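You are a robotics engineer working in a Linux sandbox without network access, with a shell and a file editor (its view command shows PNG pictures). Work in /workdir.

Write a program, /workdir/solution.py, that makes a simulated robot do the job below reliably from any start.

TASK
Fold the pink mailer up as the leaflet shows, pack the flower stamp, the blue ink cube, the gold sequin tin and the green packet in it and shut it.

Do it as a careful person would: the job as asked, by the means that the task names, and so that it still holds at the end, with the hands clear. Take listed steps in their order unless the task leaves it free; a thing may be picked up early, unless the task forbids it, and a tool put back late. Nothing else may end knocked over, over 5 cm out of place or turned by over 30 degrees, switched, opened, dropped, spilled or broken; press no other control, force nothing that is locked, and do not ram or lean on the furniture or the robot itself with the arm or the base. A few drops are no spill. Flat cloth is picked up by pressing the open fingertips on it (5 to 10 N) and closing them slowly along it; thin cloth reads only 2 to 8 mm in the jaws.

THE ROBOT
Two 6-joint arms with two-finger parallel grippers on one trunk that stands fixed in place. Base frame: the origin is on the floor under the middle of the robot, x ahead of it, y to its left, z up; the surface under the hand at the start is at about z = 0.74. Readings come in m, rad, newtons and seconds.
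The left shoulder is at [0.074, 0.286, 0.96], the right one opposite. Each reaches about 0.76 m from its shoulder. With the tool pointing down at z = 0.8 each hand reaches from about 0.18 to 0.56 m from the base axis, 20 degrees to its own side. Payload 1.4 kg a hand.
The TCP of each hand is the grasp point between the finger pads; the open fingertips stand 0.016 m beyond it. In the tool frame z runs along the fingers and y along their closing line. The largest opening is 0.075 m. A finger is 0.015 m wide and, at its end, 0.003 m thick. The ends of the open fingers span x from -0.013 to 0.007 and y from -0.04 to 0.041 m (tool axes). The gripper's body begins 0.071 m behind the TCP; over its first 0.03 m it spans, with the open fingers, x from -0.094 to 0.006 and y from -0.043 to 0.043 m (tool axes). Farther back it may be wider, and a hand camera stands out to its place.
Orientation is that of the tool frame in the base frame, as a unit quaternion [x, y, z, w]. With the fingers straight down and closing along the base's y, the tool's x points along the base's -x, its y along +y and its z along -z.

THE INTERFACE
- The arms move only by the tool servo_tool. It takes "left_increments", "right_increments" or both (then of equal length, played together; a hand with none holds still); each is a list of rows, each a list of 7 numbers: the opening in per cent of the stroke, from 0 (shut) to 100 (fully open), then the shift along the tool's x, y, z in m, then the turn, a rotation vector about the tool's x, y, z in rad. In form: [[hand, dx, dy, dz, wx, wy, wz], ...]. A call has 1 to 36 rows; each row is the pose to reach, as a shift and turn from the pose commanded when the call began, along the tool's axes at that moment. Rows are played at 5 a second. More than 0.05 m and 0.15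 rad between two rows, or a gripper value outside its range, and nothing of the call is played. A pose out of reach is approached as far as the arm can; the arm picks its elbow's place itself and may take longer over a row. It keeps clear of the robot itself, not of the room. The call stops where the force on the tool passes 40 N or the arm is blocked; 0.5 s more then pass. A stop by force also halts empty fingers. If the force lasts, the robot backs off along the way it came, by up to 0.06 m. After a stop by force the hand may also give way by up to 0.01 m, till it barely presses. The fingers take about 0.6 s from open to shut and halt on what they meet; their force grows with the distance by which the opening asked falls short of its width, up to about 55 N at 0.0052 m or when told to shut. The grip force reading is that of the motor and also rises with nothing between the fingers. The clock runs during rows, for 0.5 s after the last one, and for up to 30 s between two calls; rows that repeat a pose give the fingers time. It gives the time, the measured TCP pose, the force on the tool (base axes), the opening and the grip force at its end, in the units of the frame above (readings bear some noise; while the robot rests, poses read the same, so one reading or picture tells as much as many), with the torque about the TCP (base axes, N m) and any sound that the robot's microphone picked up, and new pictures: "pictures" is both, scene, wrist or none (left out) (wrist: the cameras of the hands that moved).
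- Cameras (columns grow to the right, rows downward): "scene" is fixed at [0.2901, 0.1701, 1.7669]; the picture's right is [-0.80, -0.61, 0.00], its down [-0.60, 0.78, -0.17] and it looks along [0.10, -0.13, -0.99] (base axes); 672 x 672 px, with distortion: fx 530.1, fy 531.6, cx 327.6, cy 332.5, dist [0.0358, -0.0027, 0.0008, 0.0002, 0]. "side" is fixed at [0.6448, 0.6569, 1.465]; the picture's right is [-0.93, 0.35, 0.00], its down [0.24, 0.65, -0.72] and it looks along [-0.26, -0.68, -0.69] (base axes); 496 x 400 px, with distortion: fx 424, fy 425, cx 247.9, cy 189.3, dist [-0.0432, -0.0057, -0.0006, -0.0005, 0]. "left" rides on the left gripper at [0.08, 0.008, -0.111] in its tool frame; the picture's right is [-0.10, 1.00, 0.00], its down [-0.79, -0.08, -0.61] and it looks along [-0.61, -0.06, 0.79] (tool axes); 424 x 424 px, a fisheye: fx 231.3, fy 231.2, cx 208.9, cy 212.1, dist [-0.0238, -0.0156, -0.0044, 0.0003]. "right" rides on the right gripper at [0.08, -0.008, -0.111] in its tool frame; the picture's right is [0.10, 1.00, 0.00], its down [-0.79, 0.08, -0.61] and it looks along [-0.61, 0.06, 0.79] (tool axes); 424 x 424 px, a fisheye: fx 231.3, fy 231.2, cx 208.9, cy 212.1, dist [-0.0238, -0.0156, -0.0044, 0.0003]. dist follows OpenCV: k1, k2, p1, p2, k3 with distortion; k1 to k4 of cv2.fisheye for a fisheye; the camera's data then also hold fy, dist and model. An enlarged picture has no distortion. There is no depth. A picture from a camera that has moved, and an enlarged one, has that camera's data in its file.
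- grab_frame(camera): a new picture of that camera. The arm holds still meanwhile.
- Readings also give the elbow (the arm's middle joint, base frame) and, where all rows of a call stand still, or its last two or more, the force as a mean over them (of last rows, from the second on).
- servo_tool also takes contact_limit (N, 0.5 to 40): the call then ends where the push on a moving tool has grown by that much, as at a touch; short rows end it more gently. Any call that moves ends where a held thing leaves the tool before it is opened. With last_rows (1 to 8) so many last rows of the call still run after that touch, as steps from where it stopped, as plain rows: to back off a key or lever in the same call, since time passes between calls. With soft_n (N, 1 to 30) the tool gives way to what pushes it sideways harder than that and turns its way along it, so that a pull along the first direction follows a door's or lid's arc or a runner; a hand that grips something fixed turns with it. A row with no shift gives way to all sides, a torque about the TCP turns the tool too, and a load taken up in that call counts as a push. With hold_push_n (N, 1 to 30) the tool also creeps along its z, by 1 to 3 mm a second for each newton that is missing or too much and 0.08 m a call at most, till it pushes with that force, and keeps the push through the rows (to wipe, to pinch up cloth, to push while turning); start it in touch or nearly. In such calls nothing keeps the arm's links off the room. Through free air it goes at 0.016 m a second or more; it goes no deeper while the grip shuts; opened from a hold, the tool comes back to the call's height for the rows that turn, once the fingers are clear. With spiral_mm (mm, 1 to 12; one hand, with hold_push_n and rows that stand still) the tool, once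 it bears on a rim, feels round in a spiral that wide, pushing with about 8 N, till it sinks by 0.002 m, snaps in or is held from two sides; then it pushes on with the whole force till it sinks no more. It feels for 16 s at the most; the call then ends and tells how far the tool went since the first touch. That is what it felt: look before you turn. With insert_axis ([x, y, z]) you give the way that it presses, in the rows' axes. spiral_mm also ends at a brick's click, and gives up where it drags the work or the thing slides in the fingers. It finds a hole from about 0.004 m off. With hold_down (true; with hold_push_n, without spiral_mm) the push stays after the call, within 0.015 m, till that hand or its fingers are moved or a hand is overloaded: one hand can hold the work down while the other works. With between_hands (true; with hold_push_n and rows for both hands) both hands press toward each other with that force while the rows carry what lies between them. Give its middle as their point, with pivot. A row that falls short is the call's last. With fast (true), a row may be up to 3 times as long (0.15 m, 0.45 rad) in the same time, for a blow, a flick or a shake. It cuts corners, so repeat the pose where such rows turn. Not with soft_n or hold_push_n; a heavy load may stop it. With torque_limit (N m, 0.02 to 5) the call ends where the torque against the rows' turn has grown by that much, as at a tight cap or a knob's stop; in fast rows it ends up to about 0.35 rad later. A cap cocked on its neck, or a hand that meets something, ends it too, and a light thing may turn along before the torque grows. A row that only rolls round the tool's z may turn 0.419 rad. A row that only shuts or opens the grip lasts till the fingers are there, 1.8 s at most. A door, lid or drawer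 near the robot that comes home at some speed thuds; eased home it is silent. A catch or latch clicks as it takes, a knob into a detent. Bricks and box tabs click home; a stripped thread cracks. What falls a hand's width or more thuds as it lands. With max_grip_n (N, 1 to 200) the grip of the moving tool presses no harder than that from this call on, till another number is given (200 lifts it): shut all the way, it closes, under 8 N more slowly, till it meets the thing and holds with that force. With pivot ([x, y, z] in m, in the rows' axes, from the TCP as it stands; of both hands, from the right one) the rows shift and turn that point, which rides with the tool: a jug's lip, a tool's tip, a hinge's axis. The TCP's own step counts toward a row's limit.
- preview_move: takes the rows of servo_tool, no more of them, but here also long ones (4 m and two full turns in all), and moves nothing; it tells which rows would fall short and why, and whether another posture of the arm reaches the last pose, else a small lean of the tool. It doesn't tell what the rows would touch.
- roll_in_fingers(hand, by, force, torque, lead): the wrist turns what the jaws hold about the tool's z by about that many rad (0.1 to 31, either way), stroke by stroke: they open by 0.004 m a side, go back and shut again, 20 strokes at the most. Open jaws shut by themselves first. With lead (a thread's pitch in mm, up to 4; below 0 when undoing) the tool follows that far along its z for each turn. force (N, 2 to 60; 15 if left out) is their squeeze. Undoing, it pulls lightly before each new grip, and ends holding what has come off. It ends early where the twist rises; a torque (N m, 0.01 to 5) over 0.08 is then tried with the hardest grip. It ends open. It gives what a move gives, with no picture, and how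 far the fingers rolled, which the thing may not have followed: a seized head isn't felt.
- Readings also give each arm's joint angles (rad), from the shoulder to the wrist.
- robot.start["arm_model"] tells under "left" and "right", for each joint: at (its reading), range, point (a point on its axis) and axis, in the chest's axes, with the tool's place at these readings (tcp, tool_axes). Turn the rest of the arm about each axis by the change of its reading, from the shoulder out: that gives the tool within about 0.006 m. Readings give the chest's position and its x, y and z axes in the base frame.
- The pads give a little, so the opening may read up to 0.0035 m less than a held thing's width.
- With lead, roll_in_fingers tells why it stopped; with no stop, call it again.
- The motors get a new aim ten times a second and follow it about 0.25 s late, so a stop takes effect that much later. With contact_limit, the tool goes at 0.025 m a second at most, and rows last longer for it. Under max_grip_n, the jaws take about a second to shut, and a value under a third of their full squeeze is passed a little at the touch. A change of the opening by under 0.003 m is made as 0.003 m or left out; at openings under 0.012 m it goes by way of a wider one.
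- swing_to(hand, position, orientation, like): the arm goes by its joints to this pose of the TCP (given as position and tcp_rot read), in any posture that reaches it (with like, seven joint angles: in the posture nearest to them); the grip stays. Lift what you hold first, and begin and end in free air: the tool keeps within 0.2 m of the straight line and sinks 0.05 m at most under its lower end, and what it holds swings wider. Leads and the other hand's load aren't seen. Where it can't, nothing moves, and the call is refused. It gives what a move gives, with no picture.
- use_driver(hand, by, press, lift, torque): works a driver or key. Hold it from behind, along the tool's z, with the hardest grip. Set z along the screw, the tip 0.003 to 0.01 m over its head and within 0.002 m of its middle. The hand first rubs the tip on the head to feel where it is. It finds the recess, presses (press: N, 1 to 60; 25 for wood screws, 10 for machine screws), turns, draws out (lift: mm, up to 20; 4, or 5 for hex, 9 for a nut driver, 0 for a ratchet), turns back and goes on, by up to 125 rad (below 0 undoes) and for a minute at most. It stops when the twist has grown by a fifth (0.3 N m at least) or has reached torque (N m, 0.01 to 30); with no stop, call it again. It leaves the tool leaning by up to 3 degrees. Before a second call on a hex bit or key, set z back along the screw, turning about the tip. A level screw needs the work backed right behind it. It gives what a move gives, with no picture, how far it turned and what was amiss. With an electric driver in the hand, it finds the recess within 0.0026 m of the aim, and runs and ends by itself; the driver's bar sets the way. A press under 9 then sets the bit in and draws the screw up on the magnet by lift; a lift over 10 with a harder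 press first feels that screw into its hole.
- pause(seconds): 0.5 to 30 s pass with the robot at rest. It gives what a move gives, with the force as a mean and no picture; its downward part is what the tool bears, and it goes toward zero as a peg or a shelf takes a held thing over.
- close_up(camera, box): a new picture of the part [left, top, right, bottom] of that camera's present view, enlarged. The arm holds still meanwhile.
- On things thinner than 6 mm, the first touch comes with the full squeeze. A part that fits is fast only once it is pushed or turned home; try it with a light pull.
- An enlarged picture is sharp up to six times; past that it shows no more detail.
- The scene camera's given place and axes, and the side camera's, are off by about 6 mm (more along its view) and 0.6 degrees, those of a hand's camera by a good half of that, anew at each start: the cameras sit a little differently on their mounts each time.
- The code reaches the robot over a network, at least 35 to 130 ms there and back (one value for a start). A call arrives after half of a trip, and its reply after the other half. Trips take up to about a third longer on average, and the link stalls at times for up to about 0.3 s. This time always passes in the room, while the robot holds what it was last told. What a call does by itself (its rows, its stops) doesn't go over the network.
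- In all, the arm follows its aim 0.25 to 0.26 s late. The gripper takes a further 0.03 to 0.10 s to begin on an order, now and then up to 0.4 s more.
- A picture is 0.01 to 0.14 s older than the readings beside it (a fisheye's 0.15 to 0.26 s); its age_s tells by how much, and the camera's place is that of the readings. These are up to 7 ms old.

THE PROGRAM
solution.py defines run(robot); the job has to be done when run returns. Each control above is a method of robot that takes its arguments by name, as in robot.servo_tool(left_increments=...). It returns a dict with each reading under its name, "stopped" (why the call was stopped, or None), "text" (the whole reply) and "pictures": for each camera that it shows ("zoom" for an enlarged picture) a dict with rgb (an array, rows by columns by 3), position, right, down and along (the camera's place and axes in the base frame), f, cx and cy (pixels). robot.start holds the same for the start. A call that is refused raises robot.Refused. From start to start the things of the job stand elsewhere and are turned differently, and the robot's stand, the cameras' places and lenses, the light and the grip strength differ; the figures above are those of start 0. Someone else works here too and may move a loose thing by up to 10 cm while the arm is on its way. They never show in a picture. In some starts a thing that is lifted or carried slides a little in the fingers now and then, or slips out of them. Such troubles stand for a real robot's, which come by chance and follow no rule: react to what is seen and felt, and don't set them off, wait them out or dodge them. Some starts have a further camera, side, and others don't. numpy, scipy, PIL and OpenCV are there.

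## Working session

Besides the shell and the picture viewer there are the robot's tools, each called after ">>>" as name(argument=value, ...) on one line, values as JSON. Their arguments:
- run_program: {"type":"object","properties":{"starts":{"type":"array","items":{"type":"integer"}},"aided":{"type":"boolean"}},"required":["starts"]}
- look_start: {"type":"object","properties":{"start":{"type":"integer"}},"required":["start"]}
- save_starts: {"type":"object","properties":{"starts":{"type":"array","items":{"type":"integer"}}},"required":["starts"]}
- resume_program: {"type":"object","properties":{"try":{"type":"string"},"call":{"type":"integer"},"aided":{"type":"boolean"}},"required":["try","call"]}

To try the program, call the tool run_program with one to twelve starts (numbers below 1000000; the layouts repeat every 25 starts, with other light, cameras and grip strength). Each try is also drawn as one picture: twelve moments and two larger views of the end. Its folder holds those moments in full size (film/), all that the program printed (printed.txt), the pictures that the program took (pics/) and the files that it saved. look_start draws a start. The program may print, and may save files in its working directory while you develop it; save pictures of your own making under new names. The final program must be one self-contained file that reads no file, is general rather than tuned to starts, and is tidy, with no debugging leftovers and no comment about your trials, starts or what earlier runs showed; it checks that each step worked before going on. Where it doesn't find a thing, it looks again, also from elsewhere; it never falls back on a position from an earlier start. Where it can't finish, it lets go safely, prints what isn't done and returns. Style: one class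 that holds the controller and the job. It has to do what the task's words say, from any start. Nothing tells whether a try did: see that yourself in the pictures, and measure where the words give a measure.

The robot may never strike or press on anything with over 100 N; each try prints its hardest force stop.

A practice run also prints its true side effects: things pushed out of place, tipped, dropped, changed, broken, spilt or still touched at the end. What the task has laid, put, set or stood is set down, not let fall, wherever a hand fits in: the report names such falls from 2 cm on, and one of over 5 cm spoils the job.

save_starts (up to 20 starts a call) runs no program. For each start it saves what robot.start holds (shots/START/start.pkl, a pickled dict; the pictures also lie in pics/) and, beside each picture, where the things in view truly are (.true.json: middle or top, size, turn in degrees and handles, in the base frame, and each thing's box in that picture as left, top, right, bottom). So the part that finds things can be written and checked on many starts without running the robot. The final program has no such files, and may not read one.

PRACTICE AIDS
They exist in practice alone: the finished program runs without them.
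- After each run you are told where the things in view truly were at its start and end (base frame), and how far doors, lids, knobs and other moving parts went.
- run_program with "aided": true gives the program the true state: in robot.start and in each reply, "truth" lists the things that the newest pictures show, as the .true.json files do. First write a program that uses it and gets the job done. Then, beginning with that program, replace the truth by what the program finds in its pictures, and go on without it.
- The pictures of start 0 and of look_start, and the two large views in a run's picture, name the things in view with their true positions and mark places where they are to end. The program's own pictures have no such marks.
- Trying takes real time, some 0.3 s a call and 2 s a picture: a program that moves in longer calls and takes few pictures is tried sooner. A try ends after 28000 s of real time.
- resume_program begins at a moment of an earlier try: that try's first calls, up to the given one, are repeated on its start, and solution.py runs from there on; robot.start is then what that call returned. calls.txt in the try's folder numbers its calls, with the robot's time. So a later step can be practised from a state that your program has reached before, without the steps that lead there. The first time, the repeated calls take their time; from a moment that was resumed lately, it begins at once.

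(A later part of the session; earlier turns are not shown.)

```bash
cd /workdir; cat dev/est.py dev/help.py
```

```text
TABLE=.74; STIFF=A(180,280,110,11.5,14,9)
NAMES=[n for n in PANELS if n!='base']
ARM={'left':0,'right':21}; SCENE=42; BOX=48; ANG={n:54+i for i,n in enumerate(NAMES)}; NX=54+len(NAMES)
CHAIN={}
for _n,_p in PANELS.items(): CHAIN[_n]=[] if _p[0] is None else CHAIN[_p[0]]+[_n]
def _outline(poly,step=.004):
    P,N=[],[]
    for a,b in zip(poly,np.roll(poly,-1,0)):
        L=np.linalg.norm(b-a); k=max(1,int(round(L/step)))
        for t in (np.arange(k)+.5)/k: P.append(a+(b-a)*t); N.append(np.cross((b-a)/L,A(0,0,1)))
    return np.array(P),np.array(N)
RIM=[(n,*_outline(p[3])) for n,p in PANELS.items()]+[('base',*_outline(s)) for s in SLOTS]
def sample(img,g): return cv2.remap(img,g[...,0].astype(np.float32),g[...,1].astype(np.float32),cv2.INTER_LINEAR,borderValue=np.nan)
class Est:
    def __init__(s,start):
        s.kin={h:Kin(start['arm_model'][h],np.array(start['chest position'])) for h in ARM}
        d=np.radians(1); sd=np.r_[A(8,8,4)/1000,A(.3,.6,1)*d,A(1,1,2.5,2.5,2.5)*d,A(1,1.5,5,8)/1000,[.004]*3,[.3*d]*3]
        s.x=np.zeros(NX)
        for o in ARM.values(): s.x[o+11:o+15]=A(.5,1.8,8,12)/1000
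        s.P=np.diag(np.r_[sd,sd,A(6,6,9)/1000,[.6*d]*3,.1,.1,1e-4,1e-4,1e-4,.3,[1e-3]*len(NAMES)]**2); s.x[BOX+2]=TABLE
    def load(s,h,q):
        p,R,P,X=s.kin[h].fk(q,True)
        ms=np.array([(P[1]+P[2])/2,(P[2]+P[3])/2,(P[3]+P[4])/2,P[4],p+R@A(-.044,0,-.09)]); m=A(1.5,1,.45,.4,.7)
        out=[]
        for j in range(1,5):
            v=m[j-1:]@(ms[j-1:]-P[j]); out.append(-9.81*(v[1]*X[j][0]-v[0]*X[j][1]))
        return np.array(out)
    def dq(s,h,q,x=None,g=None):
        a=(s.x if x is None else x)[ARM[h]:]; d=np.r_[0,a[6:11]]; d[1:5]+=a[11:15]*(s.load(h,q) if g is None else g); return d
    def hand(s,h,q,x=None,g=None):
        a=(s.x if x is None else x)[ARM[h]:]; K=s.kin[h]; p,R=K.fk(q+s.dq(h,q,x,g)); Z=rod(a[3:6])
        return Z@(p-K.pt[0])+K.pt[0]+a[:3],Z@R
    def command(s,h,p,R,q,off=np.zeros(3)):
        a=s.x[ARM[h]:]; K=s.kin[h]; Z=rod(a[3:6]); d=s.dq(h,q)
        qt,e,f=K.ik(Z.T@(p-K.pt[0]-a[:3])+K.pt[0],Z.T@R,q+d,shift=d,off=off)
        return qt-s.dq(h,qt-d),e,f
    def camera(s,pic,x=None):
        x=s.x if x is None else x; C=np.c_[pic['right'],pic['down'],pic['along']]
        if pic['cam'] not in ARM:
            return pic['position']+x[SCENE:SCENE+3],rod(x[SCENE+3:SCENE+6])@C
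        h=pic['cam']; p0,R0=pic['read']; p,R=s.hand(h,pic['q'],x,pic['g']); a=x[ARM[h]:]
        return p+R@(R0.T@(pic['position']-p0)+a[15:18]),R@rod(a[18:21])@R0.T@C
    def placed(s,pic,x=None,extra=np.zeros(6)):
        p,C=s.camera(pic,x); C=rod(extra[3:])@C
        return dict(pic,position=p+extra[:3],right=C[:,0],down=C[:,1],along=C[:,2])
    def tag(s,pic,cam,r):
        pic=dict(pic,cam=cam)
        if cam in ARM: q=qof(r,cam); pic.update(q=q,read=s.kin[cam].fk(q),g=s.load(cam,q),pose=(np.array(r[cam+'_position']),Rot.from_quat(r[cam+'_tcp_rot']).as_matrix()),gap=r[cam+'_finger_gap'])
        return pic
    def fingers(s,pic,radii=(30,30,20,12,8,5,4,4)):
        h=pic['cam']; o=ARM[h]+15; p0,R0=pic['pose']; C0=R0.T@np.c_[pic['right'],pic['down'],pic['along']]; t0=R0.T@(pic['position']-p0)
        L=[((6,0,16),(-4.9,0,16),4),((-4.9,0,16),(-16,0,4),8),((-16,0,4),(-26.6,0,-13),12),((6,2.9,16),(6,0,16),3),((6,7.66,-10.9),(6,2.9,16),12),((6,15.6,-30),(6,7.66,-10.9),12)]
        P=np.concatenate([A(*a)+np.outer(np.linspace(.15,.85,n),A(*b)-A(*a)) for a,b,n in L])/1000+A(0,pic['gap']/2,0); T=np.concatenate([np.tile(A(*b)-A(*a),(n,1)) for a,b,n in L])*1e-5
        sg=np.repeat([1,-1],len(P)); P=np.r_[P,P*A(1,-1,1)]; T=np.r_[T,T*A(1,-1,1)]
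        lum=cv2.GaussianBlur(pic['rgb'].astype(np.float32).sum(2),(0,0),1.0); x=s.x.copy(); Lam=np.linalg.inv(s.P)
        def see(m,Q): C=rod(m[3:])@C0; return project(dict(pic,position=t0+m[:3],right=C[:,0],down=C[:,1],along=C[:,2]),Q)
        for rad in radii:
            m=x[o:o+6]; uv=see(m,P); t=see(m,P+T)-uv; n=np.c_[t[:,1],-t[:,0]]*-sg[:,None]; n/=np.linalg.norm(n,axis=1)[:,None]
            u=np.arange(-rad-2,rad+2.01,.25); l=sample(lum,uv[:,None]+u[None,:,None]*n[:,None]); d=np.nan_to_num(l[:,8:]-l[:,:-8]); off=u[4:-4][d.argmax(1)]; ok=d.max(1)>25
            J=np.zeros((len(P),NX)); J[:,o:o+6]=np.stack([((see(m+e,P)-uv)*n).sum(1)/1e-5 for e in np.eye(6)*1e-5],1); dx=np.zeros(NX); sd=max(.7,rad/4)
            for _ in range(5):
                w=.5*ok/(1+((off-J@dx)/sd)**2)/sd**2; H=J.T@(J*w[:,None])+Lam; dx=np.linalg.solve(H,J.T@(w*off)-Lam@(x-s.x))
            x+=dx
        s.x=x; s.P=np.linalg.inv(H)
        return int((ok&(abs(off)<1)).sum()),len(P),np.round(x[o:o+6]*1000,1)
    def box(s,x=None):
        b=(s.x if x is None else x)[BOX:]; return b[:3].copy(),rod(A(b[3],b[4],0))@rod(A(0,0,b[5]))
    def angles(s,x=None): return {n:np.degrees((s.x if x is None else x)[i]) for n,i in ANG.items()}
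    def world(s,x=None):
        c,B=s.box(x); return {n:(B@R,B@t+c) for n,(R,t) in frames(s.angles(x)).items()}
    def reset(s,i,mean,sd):
        s.P[i,:]=0; s.P[:,i]=0; s.P[i,i]=sd**2
        if mean is not None: s.x[i]=mean
    def bent(s,sd=5,**ang):
        for n,a in ang.items(): s.reset(ANG[n],None if a is None else np.radians(a),np.radians(sd))
    def shifted(s,m=.01,deg=4):
        for i,v in((0,m),(1,m),(5,np.radians(deg))): s.P[BOX+i,BOX+i]+=v*v
    def edges(s,cam,T):
        H,W=cam['rgb'].shape[:2]; mask=np.zeros((H,W),np.uint8); parts=[]
        order=[0]+list(range(len(PANELS),len(RIM)))+list(range(1,len(PANELS)))
        for k in order:
            n,P,N=RIM[k]; R,t=T[n]; P=P@R.T+t; N=N@R.T; z=R[:,2]*.0015
            a,b=project(cam,P+z),project(cam,P-z); px=lambda u:np.round(np.clip(u,-3e3,3e3)*8).astype(np.int32)
            if k<len(PANELS):
                for u in(a,b): cv2.fillPoly(mask,[px(u)],255,cv2.LINE_8,3)
                cv2.fillPoly(mask,[px((a+b)/2)],255,cv2.LINE_8,3)
            else: cv2.fillPoly(mask,[px((a+b)/2)],0,cv2.LINE_8,3)
            m=(a+b)/2; t=project(cam,P+np.cross(R[:,2],N)*.001)-m; nn=np.c_[t[:,1],-t[:,0]]; nn/=np.linalg.norm(nn,axis=1)[:,None]+1e-9
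            nn*=np.where(((project(cam,P+N*.001)-m)*nn).sum(1)<0,-1,1)[:,None]
            up=((a-b)*nn).sum(1)>0
            parts.append((np.where(up[:,None],P+z,P-z),np.where(up[:,None],a,b),nn,np.full(len(P),list(PANELS).index(n))))
        Q,uv,nn,who=map(np.concatenate,zip(*parts))
        v=Q-cam['position']; front=v@cam['along']>.45*np.linalg.norm(v,axis=1)
        m=sample(mask.astype(np.float32),uv[:,None]+A(1.8,2.8)[None,:,None]*nn[:,None])
        ok=front&(m.max(1)<128)
        return Q[ok],uv[ok],nn[ok],who[ok]
    def observe(s,pics,radii=(20,14,10,6,4,3,3)):
        n=NX+6*len(pics); x0=np.r_[s.x,np.zeros(n-NX)]; x=x0.copy(); Lam=np.zeros((n,n)); Lam[:NX,:NX]=np.linalg.inv(s.P)
        maps=[]
        for k,pic in enumerate(pics):
            sd=np.repeat(A(.0006,.002) if pic['cam'] in ARM else A(.0002,.0003),3); i=np.arange(6)+NX+6*k; Lam[i,i]=1/sd**2
            maps.append((chroma(pic['rgb']),cv2.GaussianBlur(pic['rgb'].astype(np.float32).sum(2),(0,0),.7)))
        for rad in radii:
            T=s.world(x); c,B=s.box(x); Js,offs,info=[],[],[]
            for k,pic in enumerate(pics):
                e=NX+6*k; cam=s.placed(pic,x,x[e:e+6]); Q,uv,nn,who=s.edges(cam,T)
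                if len(Q)<3: info.append((0,0)); continue
                u=np.arange(-rad-2,rad+2.01,.5); g=uv[:,None]+u[None,:,None]*nn[:,None]; v,l=sample(maps[k][0],g),sample(maps[k][1],g)
                d=np.nan_to_num(v[:,:-4]-v[:,4:]); u=u[2:-2]; d[l[:,4:]<.4*l[:,:-4]]=0
                j=np.clip((d*np.exp(-.5*(u/rad/1.5)**2)).argmax(1),1,len(u)-2); i=np.arange(len(j)); a,b,f=d[i,j-1],d[i,j],d[i,j+1]
                off=u[j]+.5*np.clip(.5*(a-f)/np.minimum(a-2*b+f,-1e-9),-1,1); ok=b>.05; info.append((len(Q),int((ok&(abs(off)<1.2)).sum())))
                Q,uv,nn,who,off=Q[ok],uv[ok],nn[ok],who[ok],off[ok]
                G=np.stack([((project(cam,Q+dx)-uv)*nn).sum(1)/1e-4 for dx in np.eye(3)*1e-4],1)
                J=np.zeros((len(Q),n)); Jc=-np.c_[G,np.cross(Q-cam['position'],G)]; J[:,e:e+6]=Jc
                p0,C0=s.camera(pic,x); o=ARM.get(pic['cam'],SCENE)
                for i in range(o,o+(21 if o!=SCENE else 6)):
                    y=x.copy(); y[i]+=1e-5; p1,C1=s.camera(pic,y); D=C1@np.linalg.inv(C0)
                    J[:,i]=Jc@np.r_[p1-p0,D[2,1],D[0,2],D[1,0]]/1e-5
                J[:,BOX:BOX+6]=np.c_[G,np.cross(Q-c,G)]
                for nm,i in ANG.items():
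                    m=np.isin(who,[a for a,b in enumerate(PANELS) if nm in CHAIN[b]]); R,t=T[nm]
                    J[m,i]=np.cross(Q[m]-(R@PANELS[nm][1]+t),G[m])@(R@PANELS[nm][2])
                Js.append(J); offs.append(off)
            if not Js: return info
            J,off=np.concatenate(Js),np.concatenate(offs); dx=np.zeros(n); sg=max(.6,rad/4)
            for _ in range(5):
                w=.3/(1+((off-J@dx)/sg)**2)/sg**2; Hs=J.T@(J*w[:,None])+Lam
                dx=np.linalg.solve(Hs,J.T@(w*off)-Lam@(x-x0))
            x+=dx
        s.x=x[:NX]; s.P=np.linalg.inv(Hs)[:NX,:NX]; s.extra=x[NX:]
        return info
class Bot(Dev):
    def __init__(s,robot,state=None):
        Dev.__init__(s,robot,state)
        if not state: s.mem.update(start={k:robot.start[k] for k in('arm_model','chest position')},q={h:qof(s.r,h) for h in ARM})
        s.e=Est(s.mem['start']); s.q=s.mem['q']
        if state: s.e.x,s.e.P=s.st['x'],s.st['P']
        s.off=s.mem.setdefault('off',{h:A(0,0,.016) for h in ARM}); s.force=s.mem.setdefault('force',{h:np.zeros(3) for h in ARM})
    def pic(s,cam): return s.e.tag(s.pics[cam],cam,s.r)
    def tip(s,h):
        q=qof(s.r,h); p,R=s.e.hand(h,q); p0,R0=s.e.kin[h].fk(q); p1,R1=s.pose(h); D=R@R0.T; p,R=p+D@(p1-p0),D@R1
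        return p+R@s.off[h],R
    def aim(s,h):
        p,R=s.e.hand(h,s.q[h]); return p+R@s.off[h],R
    def path(s,h,way,step,turn):
        p,R=s.aim(h); g=s.grip[h]; F=s.force[h]; out=[]
        for w in way:
            w=tuple(w)+(None,)*(4-len(w)); p1,R1,g1,F1=[a if b is None else b for a,b in zip((p,R,g,F),w)]
            rv=rvec(R.T@R1); n=max(1,int(np.ceil(max(np.linalg.norm(p1-p)/step,np.linalg.norm(rv)/turn,np.linalg.norm(F1-F)/4)-1e-6)))
            for t in np.arange(1,n+1)/n: out.append((p+(p1-p)*t,R@rod(rv*t),g+(g1-g)*t,F+(F1-F)*t))
            p,R,g,F=p1,R1,g1,F1
        return out
    def go(s,left=None,right=None,step=.025,turn=.11,pictures=None,hold=0,**kw):
        """waypoints (tip, R, grip, force) in the true frame"""
        plan={}; s.save(); worst=0
        for h,way in(('left',left),('right',right)):
            if not way: continue
            q=s.q[h]; plan[h]=[]; K=s.e.kin[h]
            for p,R,g,F in s.path(h,way,step,turn):
                q,e,f=s.e.command(h,p,R,q,s.off[h]); worst=max(worst,f)
                if e>.003 or f>25: raise RuntimeError(f'{h} unreachable {p} {e} {f} {q}')
                p0,R0,P,X=K.fk(q,True); tau=np.cross(X,p0+R0@s.off[h]-P)@F
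                plan[h].append((*K.fk(q+tau/STIFF),g))
            plan[h]+=[plan[h][-1]]*hold; s.q[h]=q; s.force[h]=F
        if worst>1: print('   gave way',round(worst,1))
        r=s.move(**plan,step=.05,turn=.149,pictures=pictures,quiet=True,**kw)
        if 'out of reach' in r['text']: raise RuntimeError([l for l in r['text'].split('\n') if 'reach' in l])
        if r['stopped']:
            for h in ARM: s.cmd[h]=s.pose(h); s.q[h]=qof(s.r,h); s.force[h]=np.zeros(3)
        for h in plan: s.tell(h)
        for l in r['text'].split('\n'):
            if any(w in l for w in('sound','click','thud','heard')): print('   >>',l)
        return r
    def tell(s,h):
        c,B=s.e.box(); p,R=s.tip(h); a,Ra=s.aim(h)
        print(f'#{s.n} t={s.r["t"]} {h[0]} tip={np.round((p-c)@B*1000,1)} err={np.round((p-a)@B*1000,1)} rot={np.degrees(np.linalg.norm(rvec(R@Ra.T))):.1f} F={np.round(s.F(h)@B,1)} gap={s.r[h+"_finger_gap"]*1000:.1f}')
    def at(s,x,y,z): c,B=s.e.box(); return c+B@A(x,y,z)/1000
    def ori(s,M): return s.e.box()[1]@M@DOWN
    def calib(s):
        c,B=s.box(); s.e.x[BOX:BOX+2]=c[:2]; s.e.x[BOX+5]=np.arctan2(B[1,0],B[0,0]); s.e.reset(BOX,None,.0004); s.e.reset(BOX+1,None,.0004); s.e.reset(BOX+5,None,.005)
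        for k,(rx,ry,rz) in enumerate([(0,-10,0),(0,-35,60),(20,-20,-60),(-20,-30,0)]):
            w={}
            for h,sg in(('left',1),('right',-1)):
                p=s.at(30,sg*170,110); sh=s.e.kin[h].pt[0]; az=np.degrees(np.arctan2(*(p-sh)[1::-1]))
                w[h]=[(p,Rz(az)@Rx(-sg*(rx+10))@Ry(ry)@Rz(-sg*rz)@DOWN,100)]
            s.go(**w,pictures='wrist' if k else 'both',hold=1,step=.04,turn=.14)
            if k==0:
                for h in ARM: print(s.e.fingers(s.e.tag(s.call('close_up',camera=h,box=[120,140,300,320])['pictures']['zoom'],h,s.r)))
            print(s.e.observe([s.pic(h) for h in list(ARM)+([] if k else ['scene'])],(30,30,20,14,10,6,4,3,3)),np.round(s.e.extra*1000,1))
SG={'left':1,'right':-1}
def loc(d,h): c,B=d.e.box(); return (d.tip(h)[0]-c)@B*1000
def laim(d,h): c,B=d.e.box(); return (d.aim(h)[0]-c)@B*1000
def both(d,*pts,M=None,g=None,hands=SG,**kw):
    w={}
    for h in hands:
        s=SG[h]; S=np.diag([1,s,1]); w[h]=[(d.at(p[0],s*p[1],p[2]),None if M is None else d.ori(S@M@S),g) for p in pts]
    return d.go(**w,**kw)
def touch(d,pts,z=4,need=2.5):
    z={h:z for h in pts}; todo=list(pts)
    for k in range(8):
        d.go(**{h:[(d.at(*pts[h],z[h]),)] for h in todo},hold=1)
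        todo=[h for h in todo if loc(d,h)[2]-z[h]<need]
        if not todo: break
        for h in todo: z[h]-=2
    for h in pts:
        R=d.tip(h)[1]; d.off[h]=d.off[h]+A(0,0,loc(d,h)[2]/1000/-R[2,2])
    print('off',d.off)
def look(d,cams=('left','right','scene'),radii=(14,10,6,4,3,3),sh=.003):
    if sh: d.e.shifted(sh,sh*300)
    info=d.e.observe([d.pic(c) for c in cams],radii); c,B=d.e.box(); print('   look',info,np.round(c,4),round(np.degrees(np.arctan2(B[1,0],B[0,0])),2))
def W(d,p=None,M=None,g=None,F=None):
    return (None if p is None else d.at(*p),None if M is None else d.ori(M),g,None if F is None else d.e.box()[1]@A(*F))
def one(d,h,*pts,M=None,g=None,F=None,**kw):
    return d.go(**{h:[W(d,p,M,g,F) for p in pts]},**kw)
def two(d,L,R,ML=None,MR=None,g=None,**kw):
    return d.go(**{h:[W(d,p,M,g) for p in pts] for h,pts,M in(('left',L,ML),('right',R,MR))},**kw)
def azim(d,h,p):
    v=(d.at(*p)-d.e.kin[h].pt[0])@d.e.box()[1]; return np.degrees(np.arctan2(v[1],v[0]))
def reach(d,h,pts,M,margin=.015):
    K=d.e.kin[h]; q=d.q[h]
    for p in pts:
        R=d.ori(M); P=d.at(*p)-R@d.off[h]; u=(P-K.pt[0])*A(1,1,0); q,e,f=d.e.command(h,P+margin*u/np.linalg.norm(u),R,q)
        if e>.001 or f>.5: return False
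    return True
def first(d,h,pts,Ms):
    for k,M in enumerate(Ms):
        if reach(d,h,pts,M): print('   posture',h,k); return M
    raise RuntimeError('no posture '+h)
def hold(d,h,H,N=20,p0=8,g=100,M=None,z=3):
    d.off[h]=A(.006,0,.016)
    if M is None: M=first(d,h,[(*H,0),(*H,40)],[Rz(azim(d,h,(*H,0)))@Ry(-p) for p in range(p0,50,4)])
    d.go(**{h:[W(d,(*H,z+30),M,g),W(d,(*H,z+8))]})
    d.go(**{h:[W(d,(*H,z-1)),W(d,F=(0,0,-N))]},step=.005)
def unhold(d,h,up=35):
    p=laim(d,h); d.go(**{h:[W(d,F=(0,0,0)),W(d,(p[0],p[1],p[2]+up))]})
```

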